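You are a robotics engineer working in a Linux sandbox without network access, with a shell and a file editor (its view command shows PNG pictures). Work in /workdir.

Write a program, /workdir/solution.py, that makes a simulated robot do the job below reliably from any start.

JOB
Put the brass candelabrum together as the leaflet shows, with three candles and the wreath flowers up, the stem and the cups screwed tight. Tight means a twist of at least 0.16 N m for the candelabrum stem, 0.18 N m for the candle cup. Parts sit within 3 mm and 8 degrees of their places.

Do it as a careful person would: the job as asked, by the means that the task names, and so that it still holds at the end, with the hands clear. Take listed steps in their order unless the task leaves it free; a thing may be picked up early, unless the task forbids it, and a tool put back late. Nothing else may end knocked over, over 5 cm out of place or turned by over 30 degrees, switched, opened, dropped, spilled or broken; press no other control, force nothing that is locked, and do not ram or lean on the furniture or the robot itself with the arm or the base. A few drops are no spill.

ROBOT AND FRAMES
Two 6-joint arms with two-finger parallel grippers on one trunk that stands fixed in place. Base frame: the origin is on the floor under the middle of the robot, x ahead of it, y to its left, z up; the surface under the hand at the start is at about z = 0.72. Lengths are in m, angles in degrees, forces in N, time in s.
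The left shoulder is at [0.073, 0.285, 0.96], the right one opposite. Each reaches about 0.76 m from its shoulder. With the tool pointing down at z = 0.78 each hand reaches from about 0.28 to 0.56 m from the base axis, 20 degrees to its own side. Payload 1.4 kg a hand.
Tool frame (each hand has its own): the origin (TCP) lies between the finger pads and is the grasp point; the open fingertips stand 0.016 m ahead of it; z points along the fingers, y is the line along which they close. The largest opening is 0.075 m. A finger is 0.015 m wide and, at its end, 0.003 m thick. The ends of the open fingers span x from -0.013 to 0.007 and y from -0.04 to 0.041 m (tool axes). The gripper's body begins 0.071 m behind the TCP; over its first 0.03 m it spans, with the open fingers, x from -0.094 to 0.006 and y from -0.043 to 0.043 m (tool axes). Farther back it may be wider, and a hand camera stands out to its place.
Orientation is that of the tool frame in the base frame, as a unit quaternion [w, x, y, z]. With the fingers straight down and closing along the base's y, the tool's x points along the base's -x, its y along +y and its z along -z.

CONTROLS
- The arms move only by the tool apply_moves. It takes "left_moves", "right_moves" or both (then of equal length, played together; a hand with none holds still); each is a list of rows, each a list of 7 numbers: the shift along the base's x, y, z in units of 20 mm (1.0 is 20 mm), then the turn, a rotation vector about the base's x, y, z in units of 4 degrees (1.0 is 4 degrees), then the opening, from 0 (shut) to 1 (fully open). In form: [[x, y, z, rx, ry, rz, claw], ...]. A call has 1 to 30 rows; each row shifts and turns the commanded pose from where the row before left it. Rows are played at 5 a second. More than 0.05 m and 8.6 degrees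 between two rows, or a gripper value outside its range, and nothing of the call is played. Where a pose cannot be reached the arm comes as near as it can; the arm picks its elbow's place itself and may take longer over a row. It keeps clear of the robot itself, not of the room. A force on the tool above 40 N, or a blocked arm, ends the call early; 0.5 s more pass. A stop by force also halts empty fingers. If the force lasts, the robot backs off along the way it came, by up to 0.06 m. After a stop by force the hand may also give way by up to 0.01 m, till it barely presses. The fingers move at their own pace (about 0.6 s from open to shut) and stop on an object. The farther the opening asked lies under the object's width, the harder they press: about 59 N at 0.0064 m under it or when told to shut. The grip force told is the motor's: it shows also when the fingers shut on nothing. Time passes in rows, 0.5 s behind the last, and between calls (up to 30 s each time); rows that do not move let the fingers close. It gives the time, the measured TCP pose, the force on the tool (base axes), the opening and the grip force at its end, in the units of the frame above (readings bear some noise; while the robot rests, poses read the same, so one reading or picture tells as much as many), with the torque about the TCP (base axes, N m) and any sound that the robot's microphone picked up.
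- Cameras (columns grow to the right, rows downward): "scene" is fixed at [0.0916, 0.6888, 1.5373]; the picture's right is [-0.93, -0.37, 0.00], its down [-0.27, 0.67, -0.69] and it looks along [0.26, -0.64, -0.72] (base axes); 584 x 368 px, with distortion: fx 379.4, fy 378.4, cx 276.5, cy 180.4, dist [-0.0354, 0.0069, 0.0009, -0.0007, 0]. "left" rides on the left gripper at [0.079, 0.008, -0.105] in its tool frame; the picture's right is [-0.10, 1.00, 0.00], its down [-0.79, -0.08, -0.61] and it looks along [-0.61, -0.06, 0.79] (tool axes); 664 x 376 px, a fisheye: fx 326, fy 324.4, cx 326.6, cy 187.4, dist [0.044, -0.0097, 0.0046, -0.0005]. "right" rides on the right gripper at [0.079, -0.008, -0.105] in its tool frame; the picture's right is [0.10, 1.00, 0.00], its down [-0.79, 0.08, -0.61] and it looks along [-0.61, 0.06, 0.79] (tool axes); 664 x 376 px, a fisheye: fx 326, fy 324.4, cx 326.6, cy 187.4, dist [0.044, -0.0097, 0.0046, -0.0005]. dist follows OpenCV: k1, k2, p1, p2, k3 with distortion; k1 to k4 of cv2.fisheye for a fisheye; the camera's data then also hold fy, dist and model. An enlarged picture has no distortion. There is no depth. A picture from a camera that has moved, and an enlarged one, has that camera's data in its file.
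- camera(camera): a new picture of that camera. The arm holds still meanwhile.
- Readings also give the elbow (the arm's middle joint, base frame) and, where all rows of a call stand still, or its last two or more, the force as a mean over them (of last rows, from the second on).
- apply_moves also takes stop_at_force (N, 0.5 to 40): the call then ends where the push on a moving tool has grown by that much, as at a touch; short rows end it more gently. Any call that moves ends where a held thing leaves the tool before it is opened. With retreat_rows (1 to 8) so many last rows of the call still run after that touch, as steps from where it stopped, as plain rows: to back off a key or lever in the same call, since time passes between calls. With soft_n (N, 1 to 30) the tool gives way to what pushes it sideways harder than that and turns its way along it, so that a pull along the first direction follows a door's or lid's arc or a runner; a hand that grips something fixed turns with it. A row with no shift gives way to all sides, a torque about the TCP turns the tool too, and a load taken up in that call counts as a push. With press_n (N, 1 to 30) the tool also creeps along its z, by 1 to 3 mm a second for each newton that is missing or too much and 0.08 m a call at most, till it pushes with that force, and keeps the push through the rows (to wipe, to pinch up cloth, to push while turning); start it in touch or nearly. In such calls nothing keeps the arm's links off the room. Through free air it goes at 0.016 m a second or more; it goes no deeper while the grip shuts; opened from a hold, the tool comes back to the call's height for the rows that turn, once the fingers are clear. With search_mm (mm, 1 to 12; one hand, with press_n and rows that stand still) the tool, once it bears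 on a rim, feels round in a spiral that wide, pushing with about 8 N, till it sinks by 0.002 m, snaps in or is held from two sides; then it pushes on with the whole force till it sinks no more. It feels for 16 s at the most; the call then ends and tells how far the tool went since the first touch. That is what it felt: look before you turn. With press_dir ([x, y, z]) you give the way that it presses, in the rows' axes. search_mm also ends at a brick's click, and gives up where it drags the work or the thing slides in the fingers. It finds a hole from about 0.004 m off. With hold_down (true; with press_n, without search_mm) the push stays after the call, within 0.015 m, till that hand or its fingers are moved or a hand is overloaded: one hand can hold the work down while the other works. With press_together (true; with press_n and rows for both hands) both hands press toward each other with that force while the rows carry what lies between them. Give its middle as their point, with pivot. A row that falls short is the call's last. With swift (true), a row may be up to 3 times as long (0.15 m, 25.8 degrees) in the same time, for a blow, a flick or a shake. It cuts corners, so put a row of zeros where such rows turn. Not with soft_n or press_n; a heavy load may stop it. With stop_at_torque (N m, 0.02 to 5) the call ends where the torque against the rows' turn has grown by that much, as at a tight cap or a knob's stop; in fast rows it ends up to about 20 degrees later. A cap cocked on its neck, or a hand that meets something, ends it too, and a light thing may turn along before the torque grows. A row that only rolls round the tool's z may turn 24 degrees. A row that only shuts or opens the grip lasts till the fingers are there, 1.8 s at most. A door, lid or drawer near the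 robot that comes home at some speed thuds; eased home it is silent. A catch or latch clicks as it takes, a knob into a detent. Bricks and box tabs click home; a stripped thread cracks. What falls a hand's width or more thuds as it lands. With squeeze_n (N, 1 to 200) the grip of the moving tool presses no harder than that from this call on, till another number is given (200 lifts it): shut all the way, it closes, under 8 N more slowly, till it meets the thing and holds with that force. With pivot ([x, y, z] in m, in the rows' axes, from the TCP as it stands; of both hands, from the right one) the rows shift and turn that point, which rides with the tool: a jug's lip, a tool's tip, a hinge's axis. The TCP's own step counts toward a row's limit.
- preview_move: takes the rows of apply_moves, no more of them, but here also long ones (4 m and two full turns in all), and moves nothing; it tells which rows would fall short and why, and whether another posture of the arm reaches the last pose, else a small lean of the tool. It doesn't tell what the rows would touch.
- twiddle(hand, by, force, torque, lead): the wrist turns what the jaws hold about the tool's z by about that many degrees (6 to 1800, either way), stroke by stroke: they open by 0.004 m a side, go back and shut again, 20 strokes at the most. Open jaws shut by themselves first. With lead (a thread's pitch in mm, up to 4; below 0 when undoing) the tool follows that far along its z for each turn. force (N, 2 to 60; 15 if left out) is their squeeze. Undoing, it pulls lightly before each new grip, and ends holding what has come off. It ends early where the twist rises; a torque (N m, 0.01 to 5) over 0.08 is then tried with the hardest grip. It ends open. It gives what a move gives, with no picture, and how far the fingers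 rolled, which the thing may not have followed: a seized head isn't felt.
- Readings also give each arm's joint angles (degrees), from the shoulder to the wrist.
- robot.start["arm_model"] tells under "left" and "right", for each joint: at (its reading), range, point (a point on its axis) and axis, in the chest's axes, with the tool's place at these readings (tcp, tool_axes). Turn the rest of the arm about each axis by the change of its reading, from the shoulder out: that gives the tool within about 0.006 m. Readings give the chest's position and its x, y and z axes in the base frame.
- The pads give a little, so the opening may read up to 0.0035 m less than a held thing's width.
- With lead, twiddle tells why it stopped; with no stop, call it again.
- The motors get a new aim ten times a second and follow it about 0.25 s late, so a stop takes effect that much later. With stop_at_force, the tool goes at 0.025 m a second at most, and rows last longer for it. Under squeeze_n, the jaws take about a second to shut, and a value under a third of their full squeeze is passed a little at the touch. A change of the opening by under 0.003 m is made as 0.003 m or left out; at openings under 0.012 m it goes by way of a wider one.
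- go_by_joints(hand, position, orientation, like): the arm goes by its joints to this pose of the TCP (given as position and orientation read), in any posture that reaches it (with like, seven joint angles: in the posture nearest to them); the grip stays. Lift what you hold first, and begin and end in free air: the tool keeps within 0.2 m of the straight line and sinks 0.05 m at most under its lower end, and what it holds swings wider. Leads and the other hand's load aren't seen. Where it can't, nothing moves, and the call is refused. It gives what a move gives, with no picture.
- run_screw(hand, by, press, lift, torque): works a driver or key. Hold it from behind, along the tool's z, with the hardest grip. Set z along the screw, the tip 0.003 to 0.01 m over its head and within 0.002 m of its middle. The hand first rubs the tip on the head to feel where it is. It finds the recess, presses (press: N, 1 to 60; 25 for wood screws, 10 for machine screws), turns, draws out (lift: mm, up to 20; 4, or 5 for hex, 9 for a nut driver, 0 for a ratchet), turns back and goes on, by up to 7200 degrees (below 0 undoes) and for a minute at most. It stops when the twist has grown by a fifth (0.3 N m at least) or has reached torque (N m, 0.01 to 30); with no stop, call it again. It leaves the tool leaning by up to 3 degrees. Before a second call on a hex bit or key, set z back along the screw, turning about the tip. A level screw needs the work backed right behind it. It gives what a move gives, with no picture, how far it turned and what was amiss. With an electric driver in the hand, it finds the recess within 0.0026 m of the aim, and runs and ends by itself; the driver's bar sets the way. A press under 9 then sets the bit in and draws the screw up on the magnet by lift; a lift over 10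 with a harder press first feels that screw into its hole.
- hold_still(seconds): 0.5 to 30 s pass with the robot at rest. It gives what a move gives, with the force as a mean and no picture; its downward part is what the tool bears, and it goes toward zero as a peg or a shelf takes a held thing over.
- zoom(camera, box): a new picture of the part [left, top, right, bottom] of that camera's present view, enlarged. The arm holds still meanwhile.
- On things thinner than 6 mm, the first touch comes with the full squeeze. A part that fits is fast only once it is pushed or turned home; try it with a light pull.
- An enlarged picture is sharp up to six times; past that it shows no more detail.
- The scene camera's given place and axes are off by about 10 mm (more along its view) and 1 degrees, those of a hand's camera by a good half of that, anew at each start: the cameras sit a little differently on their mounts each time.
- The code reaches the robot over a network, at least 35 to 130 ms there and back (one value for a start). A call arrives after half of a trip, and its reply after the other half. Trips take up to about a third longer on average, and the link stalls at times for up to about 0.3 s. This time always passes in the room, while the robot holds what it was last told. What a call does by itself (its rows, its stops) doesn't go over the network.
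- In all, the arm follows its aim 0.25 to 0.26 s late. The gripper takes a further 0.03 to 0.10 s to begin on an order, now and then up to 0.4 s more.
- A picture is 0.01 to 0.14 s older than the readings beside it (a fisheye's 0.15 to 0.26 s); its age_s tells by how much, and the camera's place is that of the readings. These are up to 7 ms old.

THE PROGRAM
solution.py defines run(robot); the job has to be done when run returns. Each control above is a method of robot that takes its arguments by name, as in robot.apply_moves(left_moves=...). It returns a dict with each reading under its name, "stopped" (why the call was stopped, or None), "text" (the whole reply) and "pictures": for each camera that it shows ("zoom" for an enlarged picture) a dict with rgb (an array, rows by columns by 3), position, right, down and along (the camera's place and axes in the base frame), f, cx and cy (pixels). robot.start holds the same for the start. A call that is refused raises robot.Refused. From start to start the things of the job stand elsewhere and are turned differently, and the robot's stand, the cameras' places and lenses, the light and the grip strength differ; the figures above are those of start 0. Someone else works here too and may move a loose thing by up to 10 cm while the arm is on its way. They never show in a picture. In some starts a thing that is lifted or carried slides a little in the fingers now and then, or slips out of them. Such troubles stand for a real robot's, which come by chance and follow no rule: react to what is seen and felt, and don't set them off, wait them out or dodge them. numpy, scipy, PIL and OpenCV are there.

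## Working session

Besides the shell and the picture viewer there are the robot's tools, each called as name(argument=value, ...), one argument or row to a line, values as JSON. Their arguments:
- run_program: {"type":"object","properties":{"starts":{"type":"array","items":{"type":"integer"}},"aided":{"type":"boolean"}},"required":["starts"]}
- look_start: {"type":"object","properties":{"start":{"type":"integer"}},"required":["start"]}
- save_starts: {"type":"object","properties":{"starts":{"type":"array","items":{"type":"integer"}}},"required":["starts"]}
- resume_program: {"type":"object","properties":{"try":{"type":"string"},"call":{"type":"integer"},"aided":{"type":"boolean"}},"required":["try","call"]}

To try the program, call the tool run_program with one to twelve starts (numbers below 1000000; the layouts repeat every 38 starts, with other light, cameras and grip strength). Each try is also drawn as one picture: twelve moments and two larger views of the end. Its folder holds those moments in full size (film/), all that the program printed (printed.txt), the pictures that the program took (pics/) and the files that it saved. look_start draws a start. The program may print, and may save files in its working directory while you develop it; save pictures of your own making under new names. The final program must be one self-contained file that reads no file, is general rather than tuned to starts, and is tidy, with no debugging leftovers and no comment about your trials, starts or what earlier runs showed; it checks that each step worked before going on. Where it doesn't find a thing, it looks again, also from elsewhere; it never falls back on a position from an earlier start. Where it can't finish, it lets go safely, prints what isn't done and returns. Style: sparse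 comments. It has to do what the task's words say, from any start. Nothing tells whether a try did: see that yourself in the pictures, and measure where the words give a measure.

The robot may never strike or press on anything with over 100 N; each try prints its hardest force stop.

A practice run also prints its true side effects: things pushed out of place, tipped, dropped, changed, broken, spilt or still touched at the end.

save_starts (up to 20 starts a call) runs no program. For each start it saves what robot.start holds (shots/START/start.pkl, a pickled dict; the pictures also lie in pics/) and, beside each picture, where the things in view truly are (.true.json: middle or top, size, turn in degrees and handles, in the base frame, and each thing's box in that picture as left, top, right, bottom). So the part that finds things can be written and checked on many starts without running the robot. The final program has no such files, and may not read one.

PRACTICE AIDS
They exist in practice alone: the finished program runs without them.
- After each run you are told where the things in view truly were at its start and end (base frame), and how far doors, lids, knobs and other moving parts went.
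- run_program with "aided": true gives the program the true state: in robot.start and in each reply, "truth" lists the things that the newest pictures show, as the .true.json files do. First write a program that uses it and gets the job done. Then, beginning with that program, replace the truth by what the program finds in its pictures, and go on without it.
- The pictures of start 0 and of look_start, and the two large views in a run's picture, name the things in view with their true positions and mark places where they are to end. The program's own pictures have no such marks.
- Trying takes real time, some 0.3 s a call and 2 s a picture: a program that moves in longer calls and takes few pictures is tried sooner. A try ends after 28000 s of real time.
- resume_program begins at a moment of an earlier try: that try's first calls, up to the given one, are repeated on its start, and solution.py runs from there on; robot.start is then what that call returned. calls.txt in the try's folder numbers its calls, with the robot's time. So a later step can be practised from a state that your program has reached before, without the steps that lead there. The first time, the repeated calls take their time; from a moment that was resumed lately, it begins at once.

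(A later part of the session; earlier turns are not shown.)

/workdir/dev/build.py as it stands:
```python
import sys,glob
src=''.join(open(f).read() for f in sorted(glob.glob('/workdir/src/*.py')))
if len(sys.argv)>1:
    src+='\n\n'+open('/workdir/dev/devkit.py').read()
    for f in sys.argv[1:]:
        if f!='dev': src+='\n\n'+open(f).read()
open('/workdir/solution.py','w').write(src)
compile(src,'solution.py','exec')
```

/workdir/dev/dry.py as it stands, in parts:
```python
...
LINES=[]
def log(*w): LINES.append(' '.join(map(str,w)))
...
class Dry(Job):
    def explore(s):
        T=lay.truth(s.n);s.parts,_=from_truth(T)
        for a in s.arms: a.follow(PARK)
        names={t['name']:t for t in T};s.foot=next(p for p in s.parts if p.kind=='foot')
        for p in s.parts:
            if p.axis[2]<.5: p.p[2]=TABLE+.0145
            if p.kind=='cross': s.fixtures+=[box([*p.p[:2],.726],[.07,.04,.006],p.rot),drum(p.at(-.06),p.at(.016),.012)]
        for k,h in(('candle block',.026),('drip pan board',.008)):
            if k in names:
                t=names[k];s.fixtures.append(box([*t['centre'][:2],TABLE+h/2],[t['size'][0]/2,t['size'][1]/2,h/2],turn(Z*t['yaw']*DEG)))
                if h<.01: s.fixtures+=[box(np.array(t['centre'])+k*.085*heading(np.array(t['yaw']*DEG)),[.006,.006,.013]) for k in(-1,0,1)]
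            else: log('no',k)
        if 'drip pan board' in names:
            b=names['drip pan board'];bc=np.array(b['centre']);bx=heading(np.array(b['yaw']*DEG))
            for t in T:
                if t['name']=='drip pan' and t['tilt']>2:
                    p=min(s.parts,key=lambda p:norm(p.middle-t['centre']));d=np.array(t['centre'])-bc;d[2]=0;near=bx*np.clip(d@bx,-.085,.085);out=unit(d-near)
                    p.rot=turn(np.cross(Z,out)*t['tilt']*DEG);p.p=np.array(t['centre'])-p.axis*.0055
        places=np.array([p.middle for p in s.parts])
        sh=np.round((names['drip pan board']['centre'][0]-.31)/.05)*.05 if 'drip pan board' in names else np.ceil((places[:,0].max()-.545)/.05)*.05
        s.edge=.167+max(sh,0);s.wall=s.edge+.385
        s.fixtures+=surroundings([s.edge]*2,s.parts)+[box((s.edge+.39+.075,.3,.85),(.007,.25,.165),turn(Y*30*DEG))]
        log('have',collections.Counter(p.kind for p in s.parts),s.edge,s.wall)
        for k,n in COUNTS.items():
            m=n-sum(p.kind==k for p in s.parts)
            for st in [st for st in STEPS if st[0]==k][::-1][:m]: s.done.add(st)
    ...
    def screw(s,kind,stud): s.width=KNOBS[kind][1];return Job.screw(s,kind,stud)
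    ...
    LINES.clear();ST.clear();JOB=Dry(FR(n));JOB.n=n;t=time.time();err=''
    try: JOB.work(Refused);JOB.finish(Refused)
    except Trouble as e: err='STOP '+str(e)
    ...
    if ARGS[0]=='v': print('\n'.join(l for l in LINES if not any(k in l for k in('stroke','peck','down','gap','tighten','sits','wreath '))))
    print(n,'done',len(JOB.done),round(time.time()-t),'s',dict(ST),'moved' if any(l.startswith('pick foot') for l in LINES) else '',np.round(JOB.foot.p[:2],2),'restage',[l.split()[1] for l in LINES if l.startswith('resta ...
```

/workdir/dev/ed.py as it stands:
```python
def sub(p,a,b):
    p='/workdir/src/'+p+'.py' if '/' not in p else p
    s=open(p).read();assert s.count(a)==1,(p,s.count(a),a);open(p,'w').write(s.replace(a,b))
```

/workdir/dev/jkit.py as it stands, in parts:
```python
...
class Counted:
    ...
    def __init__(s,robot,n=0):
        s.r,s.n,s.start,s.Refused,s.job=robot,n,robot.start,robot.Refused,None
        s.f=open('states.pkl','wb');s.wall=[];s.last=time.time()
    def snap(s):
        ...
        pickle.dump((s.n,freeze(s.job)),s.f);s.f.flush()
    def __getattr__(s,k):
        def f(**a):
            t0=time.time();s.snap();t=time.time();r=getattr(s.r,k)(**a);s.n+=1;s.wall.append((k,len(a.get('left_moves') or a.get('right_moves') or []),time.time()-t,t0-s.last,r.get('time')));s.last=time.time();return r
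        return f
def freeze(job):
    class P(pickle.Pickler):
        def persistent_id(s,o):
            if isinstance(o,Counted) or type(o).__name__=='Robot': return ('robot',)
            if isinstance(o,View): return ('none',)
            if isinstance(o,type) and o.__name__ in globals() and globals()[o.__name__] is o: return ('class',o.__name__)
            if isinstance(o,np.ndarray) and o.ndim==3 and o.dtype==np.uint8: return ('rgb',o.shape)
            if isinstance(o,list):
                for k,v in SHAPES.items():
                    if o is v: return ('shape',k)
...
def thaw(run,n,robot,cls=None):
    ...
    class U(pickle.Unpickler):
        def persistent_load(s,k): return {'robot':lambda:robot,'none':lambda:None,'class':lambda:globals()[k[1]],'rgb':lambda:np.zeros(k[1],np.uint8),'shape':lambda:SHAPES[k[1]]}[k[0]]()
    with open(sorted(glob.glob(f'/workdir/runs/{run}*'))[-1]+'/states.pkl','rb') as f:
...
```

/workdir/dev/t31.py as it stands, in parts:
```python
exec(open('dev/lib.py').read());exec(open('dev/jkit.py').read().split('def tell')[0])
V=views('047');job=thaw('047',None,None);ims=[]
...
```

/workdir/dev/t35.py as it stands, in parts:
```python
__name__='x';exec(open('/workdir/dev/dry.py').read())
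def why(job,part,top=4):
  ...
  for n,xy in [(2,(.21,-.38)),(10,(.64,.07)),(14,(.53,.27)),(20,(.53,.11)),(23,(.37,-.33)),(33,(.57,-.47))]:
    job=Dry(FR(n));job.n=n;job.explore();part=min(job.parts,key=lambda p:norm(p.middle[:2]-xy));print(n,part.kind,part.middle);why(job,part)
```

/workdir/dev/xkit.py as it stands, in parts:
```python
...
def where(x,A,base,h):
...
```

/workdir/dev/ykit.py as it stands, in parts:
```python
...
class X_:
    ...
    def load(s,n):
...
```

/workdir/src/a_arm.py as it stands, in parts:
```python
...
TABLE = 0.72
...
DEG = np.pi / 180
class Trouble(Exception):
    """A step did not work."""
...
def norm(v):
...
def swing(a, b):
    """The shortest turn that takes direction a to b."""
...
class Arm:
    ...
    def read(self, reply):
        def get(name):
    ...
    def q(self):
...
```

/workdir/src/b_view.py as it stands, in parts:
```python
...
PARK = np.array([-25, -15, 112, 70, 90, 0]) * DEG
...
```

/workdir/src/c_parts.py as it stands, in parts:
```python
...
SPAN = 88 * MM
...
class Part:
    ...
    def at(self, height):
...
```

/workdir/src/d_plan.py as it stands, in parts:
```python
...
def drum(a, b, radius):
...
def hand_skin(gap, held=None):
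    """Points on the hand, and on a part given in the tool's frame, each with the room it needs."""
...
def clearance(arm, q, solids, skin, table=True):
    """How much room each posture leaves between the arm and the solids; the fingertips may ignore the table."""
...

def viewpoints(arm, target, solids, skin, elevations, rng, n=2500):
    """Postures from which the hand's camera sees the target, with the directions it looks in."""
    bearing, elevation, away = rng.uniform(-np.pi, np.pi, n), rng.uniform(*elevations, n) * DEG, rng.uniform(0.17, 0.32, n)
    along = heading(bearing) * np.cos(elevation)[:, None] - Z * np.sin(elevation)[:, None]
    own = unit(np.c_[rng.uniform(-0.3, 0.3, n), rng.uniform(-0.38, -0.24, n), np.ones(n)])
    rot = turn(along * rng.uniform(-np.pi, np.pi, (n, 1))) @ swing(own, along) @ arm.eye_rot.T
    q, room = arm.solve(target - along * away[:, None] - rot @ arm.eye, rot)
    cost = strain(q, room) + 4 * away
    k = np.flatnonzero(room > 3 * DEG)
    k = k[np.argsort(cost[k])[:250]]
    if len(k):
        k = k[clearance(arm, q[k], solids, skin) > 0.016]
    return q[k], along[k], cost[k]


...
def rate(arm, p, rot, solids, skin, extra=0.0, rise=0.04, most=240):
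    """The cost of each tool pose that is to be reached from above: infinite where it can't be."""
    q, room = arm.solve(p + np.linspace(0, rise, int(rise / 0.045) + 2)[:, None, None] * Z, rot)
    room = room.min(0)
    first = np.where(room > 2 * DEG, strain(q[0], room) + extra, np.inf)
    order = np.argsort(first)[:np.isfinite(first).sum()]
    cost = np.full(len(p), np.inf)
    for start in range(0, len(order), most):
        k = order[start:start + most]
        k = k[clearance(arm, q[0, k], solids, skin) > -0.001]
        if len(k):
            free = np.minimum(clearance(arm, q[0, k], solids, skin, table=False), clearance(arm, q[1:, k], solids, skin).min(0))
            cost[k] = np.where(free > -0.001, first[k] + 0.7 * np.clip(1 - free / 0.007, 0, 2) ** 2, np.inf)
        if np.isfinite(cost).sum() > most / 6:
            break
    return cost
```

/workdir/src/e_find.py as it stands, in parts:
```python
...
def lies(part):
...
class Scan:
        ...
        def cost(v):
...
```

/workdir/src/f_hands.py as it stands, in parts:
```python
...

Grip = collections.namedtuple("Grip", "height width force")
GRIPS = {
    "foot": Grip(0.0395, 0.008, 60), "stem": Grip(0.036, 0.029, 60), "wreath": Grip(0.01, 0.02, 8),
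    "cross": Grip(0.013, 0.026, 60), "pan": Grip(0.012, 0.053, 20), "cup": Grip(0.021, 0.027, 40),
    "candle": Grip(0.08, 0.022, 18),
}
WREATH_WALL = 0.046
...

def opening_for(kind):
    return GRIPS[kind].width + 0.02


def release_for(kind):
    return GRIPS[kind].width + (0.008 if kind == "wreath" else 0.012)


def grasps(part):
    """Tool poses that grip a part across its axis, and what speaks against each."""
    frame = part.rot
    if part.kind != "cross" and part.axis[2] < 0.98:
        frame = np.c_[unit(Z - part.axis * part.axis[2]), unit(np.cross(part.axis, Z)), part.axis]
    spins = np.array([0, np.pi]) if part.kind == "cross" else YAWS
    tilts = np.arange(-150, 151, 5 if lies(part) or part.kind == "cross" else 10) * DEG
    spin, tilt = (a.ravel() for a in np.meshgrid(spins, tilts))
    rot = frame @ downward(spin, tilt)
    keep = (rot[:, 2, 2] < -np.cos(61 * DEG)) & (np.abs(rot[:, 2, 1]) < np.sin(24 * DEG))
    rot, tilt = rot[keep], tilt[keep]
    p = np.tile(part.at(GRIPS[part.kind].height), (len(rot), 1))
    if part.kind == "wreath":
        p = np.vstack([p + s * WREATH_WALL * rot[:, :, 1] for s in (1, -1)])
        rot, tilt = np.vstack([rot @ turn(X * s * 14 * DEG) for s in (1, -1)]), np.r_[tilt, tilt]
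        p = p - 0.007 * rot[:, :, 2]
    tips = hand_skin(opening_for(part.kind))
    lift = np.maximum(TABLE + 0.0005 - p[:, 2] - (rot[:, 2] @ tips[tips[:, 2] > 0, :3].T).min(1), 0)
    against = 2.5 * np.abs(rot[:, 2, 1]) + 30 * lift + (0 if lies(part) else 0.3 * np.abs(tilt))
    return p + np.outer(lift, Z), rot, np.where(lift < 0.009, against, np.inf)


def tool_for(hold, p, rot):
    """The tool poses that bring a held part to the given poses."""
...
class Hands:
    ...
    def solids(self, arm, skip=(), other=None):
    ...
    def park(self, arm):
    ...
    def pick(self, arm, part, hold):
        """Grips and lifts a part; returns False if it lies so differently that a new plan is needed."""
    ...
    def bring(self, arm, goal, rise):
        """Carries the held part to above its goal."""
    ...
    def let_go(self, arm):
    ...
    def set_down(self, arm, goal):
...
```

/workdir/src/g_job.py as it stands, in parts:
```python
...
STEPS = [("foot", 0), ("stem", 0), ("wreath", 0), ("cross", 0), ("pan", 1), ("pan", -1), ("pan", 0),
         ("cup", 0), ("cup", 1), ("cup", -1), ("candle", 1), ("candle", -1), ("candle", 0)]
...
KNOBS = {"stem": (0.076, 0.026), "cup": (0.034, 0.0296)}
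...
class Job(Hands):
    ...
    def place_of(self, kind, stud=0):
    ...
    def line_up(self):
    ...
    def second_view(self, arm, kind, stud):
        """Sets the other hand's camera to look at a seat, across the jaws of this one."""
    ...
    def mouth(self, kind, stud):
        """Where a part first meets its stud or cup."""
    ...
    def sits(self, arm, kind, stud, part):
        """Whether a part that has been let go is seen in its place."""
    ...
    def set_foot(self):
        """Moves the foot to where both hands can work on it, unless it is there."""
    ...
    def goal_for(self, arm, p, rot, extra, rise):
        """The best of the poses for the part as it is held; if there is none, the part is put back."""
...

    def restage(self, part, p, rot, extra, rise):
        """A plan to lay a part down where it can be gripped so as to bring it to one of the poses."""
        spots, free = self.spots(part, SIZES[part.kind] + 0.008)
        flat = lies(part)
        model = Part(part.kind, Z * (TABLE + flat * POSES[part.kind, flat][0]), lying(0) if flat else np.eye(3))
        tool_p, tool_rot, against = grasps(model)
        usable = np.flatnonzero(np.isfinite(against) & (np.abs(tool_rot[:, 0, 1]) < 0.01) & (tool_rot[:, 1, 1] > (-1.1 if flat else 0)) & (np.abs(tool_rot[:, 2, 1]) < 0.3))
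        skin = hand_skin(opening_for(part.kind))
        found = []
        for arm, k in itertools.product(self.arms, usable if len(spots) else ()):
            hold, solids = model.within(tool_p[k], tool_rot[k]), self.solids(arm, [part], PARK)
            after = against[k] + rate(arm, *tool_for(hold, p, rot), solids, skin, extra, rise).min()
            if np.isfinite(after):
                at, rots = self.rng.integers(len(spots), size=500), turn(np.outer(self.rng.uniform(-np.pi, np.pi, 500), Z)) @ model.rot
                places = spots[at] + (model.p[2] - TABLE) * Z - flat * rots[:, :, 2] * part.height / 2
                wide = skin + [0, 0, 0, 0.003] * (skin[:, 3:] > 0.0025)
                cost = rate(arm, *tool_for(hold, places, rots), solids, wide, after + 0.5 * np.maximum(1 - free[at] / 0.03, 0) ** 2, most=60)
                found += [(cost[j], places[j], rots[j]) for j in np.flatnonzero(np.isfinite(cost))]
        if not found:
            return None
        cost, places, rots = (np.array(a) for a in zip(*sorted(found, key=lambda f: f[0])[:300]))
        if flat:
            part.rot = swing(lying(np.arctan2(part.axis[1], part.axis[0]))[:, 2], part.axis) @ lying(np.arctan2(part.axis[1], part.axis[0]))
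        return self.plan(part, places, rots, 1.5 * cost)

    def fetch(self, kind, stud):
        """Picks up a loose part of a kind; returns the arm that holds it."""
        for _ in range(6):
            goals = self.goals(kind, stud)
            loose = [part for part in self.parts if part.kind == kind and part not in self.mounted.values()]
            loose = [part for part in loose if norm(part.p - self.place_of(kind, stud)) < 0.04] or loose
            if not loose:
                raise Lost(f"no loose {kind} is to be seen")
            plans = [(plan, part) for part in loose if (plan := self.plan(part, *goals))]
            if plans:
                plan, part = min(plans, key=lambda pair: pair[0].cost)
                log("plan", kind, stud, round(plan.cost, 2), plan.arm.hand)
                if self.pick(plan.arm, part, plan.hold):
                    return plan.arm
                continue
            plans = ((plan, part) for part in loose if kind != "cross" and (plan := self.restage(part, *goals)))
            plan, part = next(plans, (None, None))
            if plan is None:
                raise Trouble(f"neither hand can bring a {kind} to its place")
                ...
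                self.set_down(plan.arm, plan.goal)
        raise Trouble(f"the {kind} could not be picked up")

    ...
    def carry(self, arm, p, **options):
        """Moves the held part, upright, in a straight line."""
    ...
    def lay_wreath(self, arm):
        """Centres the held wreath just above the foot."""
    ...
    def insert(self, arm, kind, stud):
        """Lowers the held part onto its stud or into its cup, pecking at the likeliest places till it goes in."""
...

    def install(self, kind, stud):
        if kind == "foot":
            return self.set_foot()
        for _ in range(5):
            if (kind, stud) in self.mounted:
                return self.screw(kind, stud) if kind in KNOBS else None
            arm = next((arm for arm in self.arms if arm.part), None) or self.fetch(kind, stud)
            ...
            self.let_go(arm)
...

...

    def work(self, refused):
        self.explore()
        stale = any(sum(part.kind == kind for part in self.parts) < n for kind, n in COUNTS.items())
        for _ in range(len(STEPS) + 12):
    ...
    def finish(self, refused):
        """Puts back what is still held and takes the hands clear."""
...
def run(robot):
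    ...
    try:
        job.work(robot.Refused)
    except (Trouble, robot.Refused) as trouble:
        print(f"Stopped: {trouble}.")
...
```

View /workdir/pics/s.png

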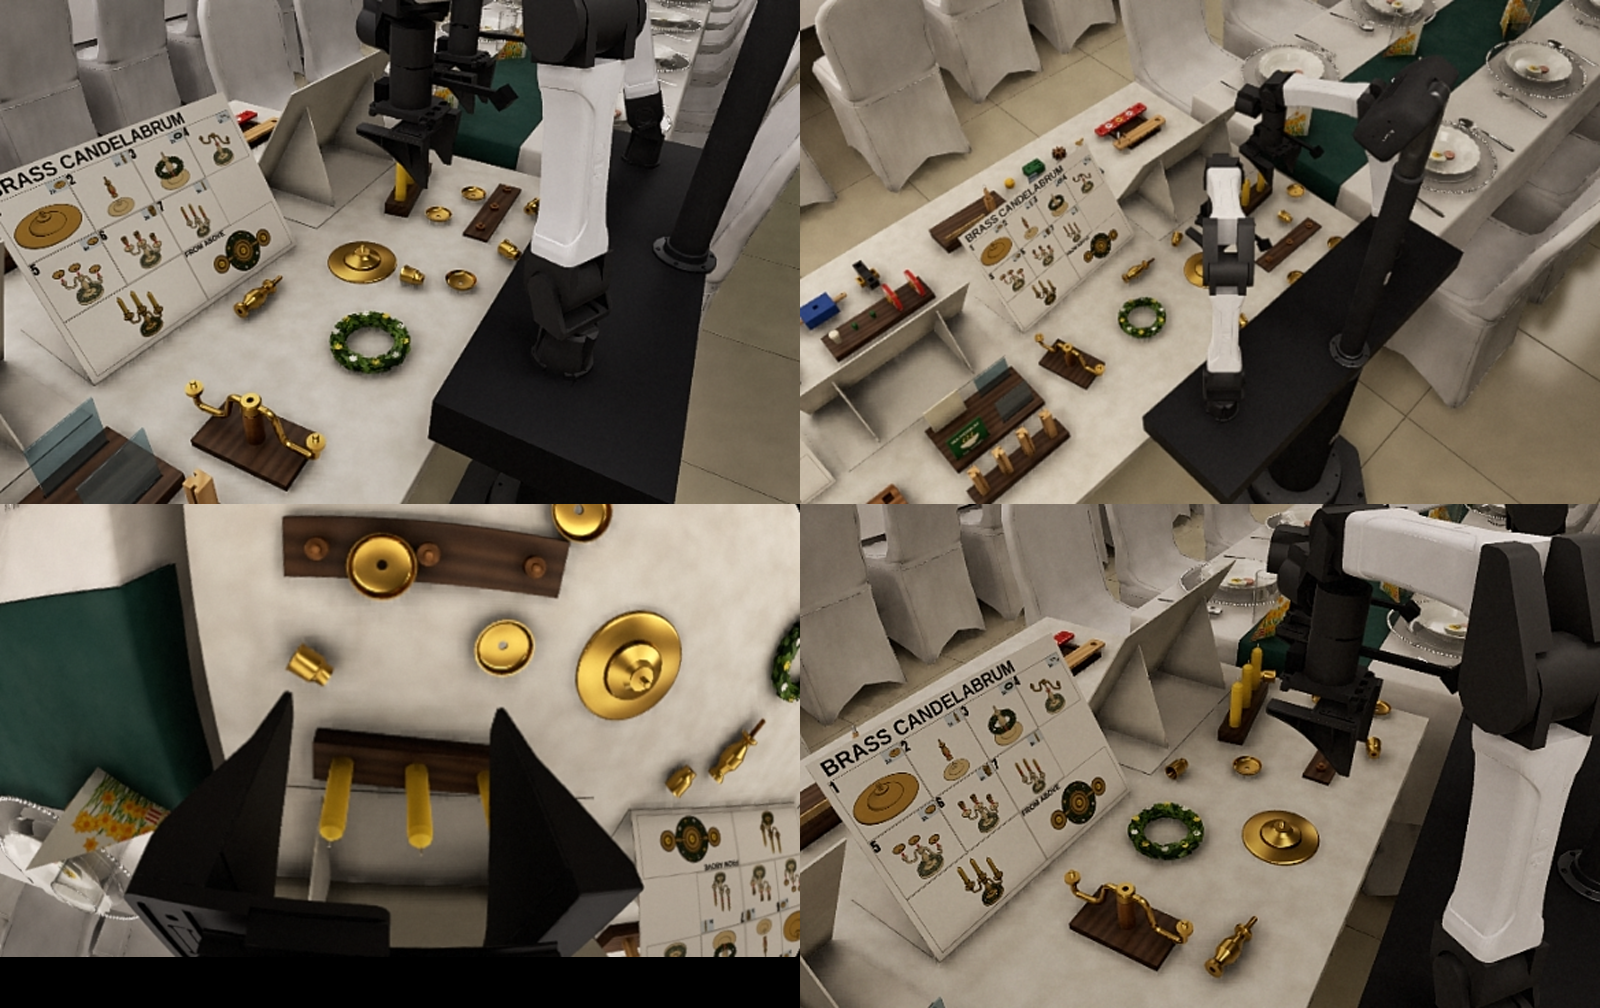

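```bash
cd /workdir && python3 - <<'E'
exec(open('dev/ed.py').read())
sub('f_hands','''Grip = collections.namedtuple("Grip", "height width force")
GRIPS = {
    "foot": Grip(0.0395, 0.008, 60), "stem": Grip(0.036, 0.029, 60), "wreath": Grip(0.01, 0.02, 8),
    "cross": Grip(0.013, 0.026, 60), "pan": Grip(0.012, 0.053, 20), "cup": Grip(0.021, 0.027, 40),
    "candle": Grip(0.08, 0.022, 18),
}''','''Grip = collections.namedtuple("Grip", "height width force opening release")
GRIPS = {
    "foot": Grip(0.0395, 0.008, 60, 0.028, 0.02), "stem": Grip(0.036, 0.029, 60, 0.044, 0.041),
    "wreath": Grip(0.01, 0.02, 8, 0.04, 0.028), "cross": Grip(0.013, 0.026, 60, 0.046, 0.038),
    "pan": Grip(0.012, 0.053, 20, 0.068, 0.065), "cup": Grip(0.021, 0.027, 40, 0.043, 0.039),
    "candle": Grip(0.08, 0.022, 18, 0.04, 0.034),
}''')
sub('f_hands','''def opening_for(kind):
    return GRIPS[kind].width + 0.02


def release_for(kind):
    return GRIPS[kind].width + (0.008 if kind == "wreath" else 0.012)


''','')
import re
for f in('src/f_hands.py','src/g_job.py','dev/t34.py','dev/t35.py'):
    s=open(f).read()
    s=re.sub(r'opening_for\(([\w.]+)\)',r'GRIPS[\1].opening',s);s=re.sub(r'release_for\(([\w.]+)\)',r'GRIPS[\1].release',s);open(f,'w').write(s)
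sub('f_hands','np.sin(24 * DEG))','np.sin(36 * DEG))')
sub('f_hands','''    tips = hand_skin(GRIPS[part.kind].opening)
    lift = np.maximum(TABLE + 0.0005 - p[:, 2] - (rot[:, 2] @ tips[tips[:, 2] > 0, :3].T).min(1), 0)
    against = 2.5 * np.abs(rot[:, 2, 1]) + 30 * lift + (0 if lies(part) else 0.3 * np.abs(tilt))
    return p + np.outer(lift, Z), rot, np.where(lift < 0.009, against, np.inf)
''','''    tips = hand_skin(GRIPS[part.kind].width + 0.006)
    floor = max(TABLE, part.p[2] - 0.001) if part.kind == "pan" else TABLE
    lift = np.maximum(floor + 0.0005 - p[:, 2] - (rot[:, 2] @ tips[tips[:, 2] > 0, :3].T).min(1), 0)
    roll = np.abs(rot[:, 2, 1])
    against = 2 * roll + 4 * roll ** 2 + 30 * lift + (0 if lies(part) else 0.3 * np.abs(tilt))
    return p - rot[:, :, 2] * (lift / -rot[:, 2, 2])[:, None], rot, np.where(lift < 0.009, against, np.inf)
''')
sub('d_plan','''        k = k[clearance(arm, q[0, k], solids, skin) > -0.001]
        if len(k):
            free = np.minimum(clearance(arm, q[0, k], solids, skin, table=False), clearance(arm, q[1:, k], solids, skin).min(0))
            cost[k] = np.where(free > -0.001, first[k] + 0.7 * np.clip(1 - free / 0.007, 0, 2) ** 2, np.inf)
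        if np.isfinite(cost).sum() > most / 6:
''','''        k = k[clearance(arm, q[0, k], solids, skin) > -0.0045]
        if len(k):
            free = np.minimum(clearance(arm, q[0, k], solids, skin, table=False), clearance(arm, q[1:, k], solids, skin).min(0))
            cost[k] = np.where(free > -0.0045, first[k] + 0.7 * np.maximum(1 - free / 0.007, 0) ** 2 - 700 * np.minimum(free, 0), np.inf)
        if (cost < first[order[start]] + 1).sum() > most / 12:
''')
sub('g_job','''    def fetch(self, kind, stud):''','''    def make_room(self):
        """Moves the small parts that would be hard to get at once the cross arm is on."""
        crown = drum(self.foot.at(0.06), self.foot.at(0.135), SPAN + 0.027)
        for part in [part for part in self.parts if part.kind in ("pan", "cup") and norm((part.p - self.foot.p)[:2]) < 0.25]:
            if self.grip_cost(part, [crown]) > min(self.grip_cost(part) + 1.5, 9):
                plan = self.restage(part, *self.goals(part.kind, 0), [crown])
                log("room", part.kind, part.p, plan and plan.goal.p)
                if plan and self.pick(plan.arm, part, plan.hold):
                    self.set_down(plan.arm, plan.goal)

    def grip_cost(self, part, more=()):
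        p, rot, against = grasps(part)
        skin = hand_skin(GRIPS[part.kind].opening)
        return min(rate(arm, p, rot, [*self.solids(arm, other=PARK), *more], skin, against).min() for arm in self.arms)

    def fetch(self, kind, stud):''')
sub('g_job','def restage(self, part, p, rot, extra, rise):','def restage(self, part, p, rot, extra, rise, more=()):')
sub('g_job','cost = rate(arm, *tool_for(hold, places, rots), solids, wide,','cost = rate(arm, *tool_for(hold, places, rots), [*solids, *more], wide,')
sub('g_job','''        for _ in range(6):
            goals = self.goals(kind, stud)''','''        for attempt in range(6):
            goals = self.goals(kind, stud)''')
s=open('src/g_job.py').read()
a=s.index("            plans = [(plan, part) for part in loose if (plan := self.plan");b=s.index('        raise Trouble(f"the {kind} could not be picked up")')
s=s[:a]+'''            plans = [(plan.cost, True, plan, part) for part in loose if (plan := self.plan(part, *goals))]
            if kind != "cross" and (not plans or attempt == 0 and min(plan[0] for plan in plans) > 2.5):
                plans += [(plan.cost + 0.5, False, plan, part) for part in loose if (plan := self.restage(part, *goals))]
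            if not plans:
                raise Trouble(f"neither hand can bring a {kind} to its place")
            _, direct, plan, part = min(plans, key=lambda plan: plan[0])
            log("plan" if direct else "restage", kind, stud, [round(plan[0], 2) for plan in plans], plan.arm.hand, plan.goal.p, plan.goal.axis)
            if self.pick(plan.arm, part, plan.hold):
                if direct:
                    return plan.arm
                self.set_down(plan.arm, plan.goal)
'''+s[b:]
open('src/g_job.py','w').write(s)
sub('g_job','''            return self.set_foot()
        for _ in range(5):''','''            return self.set_foot()
        if kind in ("stem", "cross") and (kind, stud) not in self.mounted and not any(arm.part for arm in self.arms):
            self.make_room()
        for _ in range(5):''')
sub('dev/dry.py','s.edge+.39+.075','s.edge+.405+.075')
sub('dev/dry.py',"if l.startswith('restage')],","if l.startswith('restage')],'room',[l.split()[1]+('X' if 'None' in l else '') for l in LINES if l.startswith('room')],'watch',sum('watch' in l for l in LINES),")
E
cat > dev/dryall.sh <<'E'
export OMP_NUM_THREADS=1 OPENBLAS_NUM_THREADS=1; cd /workdir
(python3 dev/dry.py q $(seq 0 2 37) > /tmp/d0.txt & python3 dev/dry.py q $(seq 1 2 37) > /tmp/d1.txt; wait); sort -n /tmp/d0.txt /tmp/d1.txt | tr -d "'{}" | cut -c1-260
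E
python3 dev/t34.py | grep -v '\[\]'; bash dev/dryall.sh
```

```text
0 done 13 17 s rows: 5276, calls: 438 moved [ 0.43 -0.04] restage [cup] room [pan, cup] watch 11 [] 
1 done 13 16 s rows: 5255, calls: 415 moved [ 0.34 -0.03] restage [stem, cup] room [pan] watch 12 [] 
2 done 13 12 s rows: 5090, calls: 389  [ 0.33 -0.06] restage [cup] room [pan] watch 12 [] 
3 done 13 9 s rows: 5013, calls: 388 moved [0.38 0.02] restage [] room [pan] watch 11 [] 
4 done 13 13 s rows: 4941, calls: 396 moved [0.35 0.  ] restage [] room [pan, cup] watch 9 [] 
5 done 13 29 s rows: 5446, calls: 427 moved [ 0.39 -0.02] restage [stem, cup, cup] room [cup] watch 12 [] 
6 done 13 13 s rows: 5456, calls: 501 moved [0.45 0.03] restage [] room [pan, cup] watch 11 [] 
7 done 13 11 s rows: 5238, calls: 415 moved [ 0.35 -0.07] restage [cup] room [pan, pan] watch 12 [] 
8 done 13 11 s rows: 4910, calls: 378  [ 0.33 -0.02] restage [] room [cup] watch 12 [] 
9 done 13 15 s rows: 5119, calls: 402 moved [ 0.36 -0.02] restage [cup] room [cup] watch 12 [] 
10 done 13 11 s rows: 5214, calls: 415 moved [ 0.35 -0.05] restage [cup] room [pan, pan] watch 12 [] 
11 done 13 8 s rows: 5086, calls: 401 moved [0.37 0.  ] restage [] room [pan, pan] watch 11 [] 
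12 done 13 21 s rows: 5298, calls: 414  [ 0.38 -0.03] restage [stem, cup] room [pan, cup] watch 12 [] 
13 done 13 14 s rows: 5634, calls: 531 moved [0.43 0.  ] restage [stem] room [pan, pan, cup] watch 12 [] 
14 done 13 22 s rows: 5421, calls: 440 moved [0.37 0.  ] restage [cup] room [pan, pan, cup, cup] watch 12 [] 
15 done 13 10 s rows: 5110, calls: 402 moved [0.36 0.04] restage [stem] room [pan] watch 12 [] 
16 done 13 20 s rows: 5156, calls: 418 moved [0.33 0.06] restage [cup] room [pan, cup, cup] watch 8 [] 
17 done 13 16 s rows: 5274, calls: 414 moved [ 0.37 -0.07] restage [] room [pan, cup, cup] watch 12 [] 
18 done 13 23 s rows: 5170, calls: 413 moved [ 0.33 -0.08] restage [cup, cup] room [cup] watch 12 [] 
19 done 13 13 s rows: 5137, calls: 400 moved [ 0.32 -0.1 ] restage [cup] room [cup] watch 12 [] 
20 done 13 28 s rows: 5372, calls: 427 moved [ 0.34 -0.03] restage [cup, cup] room [pan, cup] watch 12 [] 
21 done 13 21 s rows: 5462, calls: 440 moved [0.44 0.09] restage [stem] room [pan, cup, cup, cup] watch 11 [] 
22 done 13 16 s rows: 5109, calls: 414 moved [0.34 0.08] restage [cup] room [pan, cup] watch 12 [] 
23 done 13 23 s rows: 5071, calls: 402 moved [ 0.35 -0.03] restage [cup, cup] room [] watch 12 [] 
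24 done 13 12 s rows: 5072, calls: 398 moved [0.32 0.06] restage [cup] room [pan] watch 10 [] 
25 done 13 10 s rows: 5011, calls: 390 moved [ 0.35 -0.03] restage [cup] room [] watch 12 [] 
26 done 13 15 s rows: 5187, calls: 398 moved [ 0.33 -0.05] restage [cup] room [cup] watch 10 [] 
27 done 13 13 s rows: 5226, calls: 415 moved [0.36 0.05] restage [] room [pan, pan, cup] watch 12 [] 
28 done 13 16 s rows: 5678, calls: 552 moved [ 0.47 -0.06] restage [] room [cup] watch 11 [] 
29 done 13 15 s rows: 5096, calls: 403 moved [0.36 0.01] restage [cup] room [cup] watch 12 [] 
30 done 13 18 s rows: 5136, calls: 414 moved [ 0.35 -0.01] restage [] room [pan, cup, cup] watch 11 [] 
31 done 13 12 s rows: 5061, calls: 400 moved [0.33 0.04] restage [cup] room [pan] watch 11 [] 
32 done 13 12 s rows: 4944, calls: 376  [ 0.37 -0.05] restage [] room [cup] watch 12 [] 
33 done 13 11 s rows: 4887, calls: 376  [ 0.36 -0.02] restage [cup] room [] watch 12 [] 
34 done 13 15 s rows: 4947, calls: 389  [0.33 0.08] restage [cup] room [cup] watch 12 [] 
35 done 13 19 s rows: 5341, calls: 427 moved [ 0.32 -0.05] restage [cup] room [pan, cup, pan] watch 11 [] 
36 done 13 10 s rows: 4895, calls: 390 moved [0.35 0.09] restage [] room [cup] watch 12 [] 
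37 done 13 20 s rows: 5315, calls: 426 moved [0.41 0.03] restage [cup] room [pan, pan, cup] watch 12 [] 
```

```bash
cd /workdir && python3 - <<'E'
exec(open('dev/ed.py').read())
sub('d_plan','def viewpoints(arm, target, solids, skin, elevations, rng, n=2500):','def viewpoints(arm, target, solids, skin, elevations, rng, n=6000):')
sub('d_plan','rng.uniform(0.17, 0.32, n)','rng.uniform(0.17, 0.38, n)')
sub('d_plan','''    k = np.flatnonzero(room > 3 * DEG)
    k = k[np.argsort(cost[k])[:250]]
    if len(k):
        k = k[clearance(arm, q[k], solids, skin) > 0.016]
''','''    k = np.flatnonzero(room > 3 * DEG)
    if len(k):
        k = k[clearance(arm, q[k], solids, skin) > 0.016]
''')
sub('g_job','''        for _ in range(5):
            if (kind, stud) in self.mounted:
                return self.screw(kind, stud) if kind in KNOBS else None
            arm = next((arm for arm in self.arms if arm.part), None) or self.fetch(kind, stud)
            part, goals = arm.part, self.goals(kind, stud)
            self.park(arm.other)
            self.bring(arm, self.goal_for(arm, *goals), goals[-1])
            self.carry(arm, self.mouth(kind, stud) + Z * (0 if kind == "wreath" else 0.008), step=0.012, rest=1)
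            self.second_view(arm, kind, stud)
            self.lay_wreath(arm) if kind == "wreath" else self.insert(arm, kind, stud)
            self.let_go(arm)
            part.p[2] = self.place_of(kind, stud)[2]
            if kind in KNOBS or self.sits(arm, kind, stud, part):
                if kind == "cross":
                    self.foot.rot = swing(part.axis, self.foot.axis) @ part.rot
                self.mounted[kind, stud] = part
                self.line_up()
        raise Trouble(f"the {kind} does not come to sit in its place")
''','''        if (kind, stud) not in self.mounted and not any(self.put_on(kind, stud) for _ in range(5)):
            raise Trouble(f"the {kind} does not come to sit in its place")
        if kind in KNOBS:
            self.screw(kind, stud)
''')
sub('g_job','''    def install(self, kind, stud):''','''    def put_on(self, kind, stud):
        """Brings a part to its seat and lets it go; returns whether it sits."""
        arm = next((arm for arm in self.arms if arm.part), None) or self.fetch(kind, stud)
        part, goals = arm.part, self.goals(kind, stud)
        self.park(arm.other)
        self.bring(arm, self.goal_for(arm, *goals), goals[-1])
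        self.carry(arm, self.mouth(kind, stud) + Z * (0 if kind == "wreath" else 0.008), step=0.012, rest=1)
        self.second_view(arm, kind, stud)
        if kind == "wreath":
            self.lay_wreath(arm)
        else:
            self.insert(arm, kind, stud)
        self.let_go(arm)
        part.p[2] = self.place_of(kind, stud)[2]
        if kind not in KNOBS and not self.sits(arm, kind, stud, part):
            return False
        if kind == "cross":
            self.foot.rot = swing(part.axis, self.foot.axis) @ part.rot
        self.mounted[kind, stud] = part
        self.line_up()
        return True

    def install(self, kind, stud):''')
sub('g_job','''    def work(self, refused):
        self.explore()
''','''    def work(self, refused):
''')
sub('g_job','''        job.work(robot.Refused)
    except''','''        job.explore()
        job.work(robot.Refused)
    except''')
sub('dev/dry.py','try: JOB.work(Refused)','try: JOB.explore();JOB.work(Refused)')
sub('dev/jkit.py',"s.f=open('states.pkl','wb');","s.f=open('states.pkl','wb');s.t=open('truth.pkl','wb');")
sub('dev/jkit.py',"s.last=time.time();return r","s.last=time.time();s.note(k,r);return r")
sub('dev/jkit.py',"    def __getattr__(s,k):","""    def note(s,k,r):
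        if 'truth' in r and k in('camera','zoom'): pickle.dump((s.n,[{a:t[a] for a in('name','centre','yaw','tilt')} for t in r['truth'] if t['foot_top_z'][0]>.6 and t['centre'][0]<.75 and abs(t['centre'][1])<.62]),s.t);s.t.flush()
    def __getattr__(s,k):""")
sub('dev/jkit.py',"            if isinstance(o,View): return ('none',)\n","""            if isinstance(o,View): return ('none',)
            if o is job.hidden and o is not None:
                if not os.path.exists('hidden.pkl'): pickle.dump(o,open('hidden.pkl','wb'))
                return ('hidden',)
""")
sub('dev/jkit.py',"'none':lambda:None,","'none':lambda:None,'hidden':lambda:pickle.load(open(sorted(glob.glob(f'/workdir/runs/{run}*'))[-1]+'/hidden.pkl','rb')),")
E
cat > dev/full.py <<'E'
def main(robot):
    if globals().get('FROM'): job=thaw(FROM,CALL,robot)
    else: job=Job(robot);robot.job=job
    try:
        if not globals().get('FROM'): job.explore()
        job.work(robot.Refused)
    except (Trouble,robot.Refused) as t: log('STOPPED',t)
    job.finish(robot.Refused)
    log('LEFT',[s for s in STEPS if s not in job.done]);print('LEFT',[s for s in STEPS if s not in job.done])
E
export OMP_NUM_THREADS=1; (python3 dev/dry.py q 4 16 24 > /tmp/d0.txt & python3 dev/dry.py q 26 0 13 > /tmp/d1.txt; wait); cat /tmp/d0.txt /tmp/d1.txt; grep -h watch /tmp/dry/{4,16,24,26}.txt | awk '{printf "%s ", $NF}'; echo; python3 dev/build.py dev/jkit.py dev/full.py
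```

```text
4 done 13 14 s {'rows': 5065, 'calls': 400} moved [0.35 0.  ] restage [] room ['pan', 'cup'] watch 12 [] 
16 done 13 22 s {'rows': 5277, 'calls': 424} moved [0.33 0.06] restage ['cup'] room ['pan', 'cup', 'cup'] watch 12 [] 
24 done 13 14 s {'rows': 5133, 'calls': 401} moved [0.32 0.06] restage ['cup'] room ['pan'] watch 12 [] 
26 done 13 18 s {'rows': 5215, 'calls': 401} moved [ 0.33 -0.05] restage ['cup'] room ['cup'] watch 12 [] 
0 done 13 20 s {'rows': 5351, 'calls': 440} moved [ 0.43 -0.04] restage ['cup'] room ['pan', 'cup'] watch 12 [] 
13 done 13 16 s {'rows': 5625, 'calls': 531} moved [0.43 0.  ] restage ['stem'] room ['pan', 'pan', 'cup'] watch 12 [] 
1.4 2.42 3.78 2.53 2.97 3.15 1.62 2.59 2.04 1.41 1.41 1.59 1.61 2.68 3.89 3.92 2.3 1.76 2.62 2.04 2.39 1.44 1.47 1.47 1.58 1.51 3.16 2.34 3.06 1.99 2.77 2.02 2.1 1.52 1.47 1.48 1.73 1.64 3.41 2.42 2.56 1.36 2.09 2.24 2.89 1.52 1.57 1.33 
```

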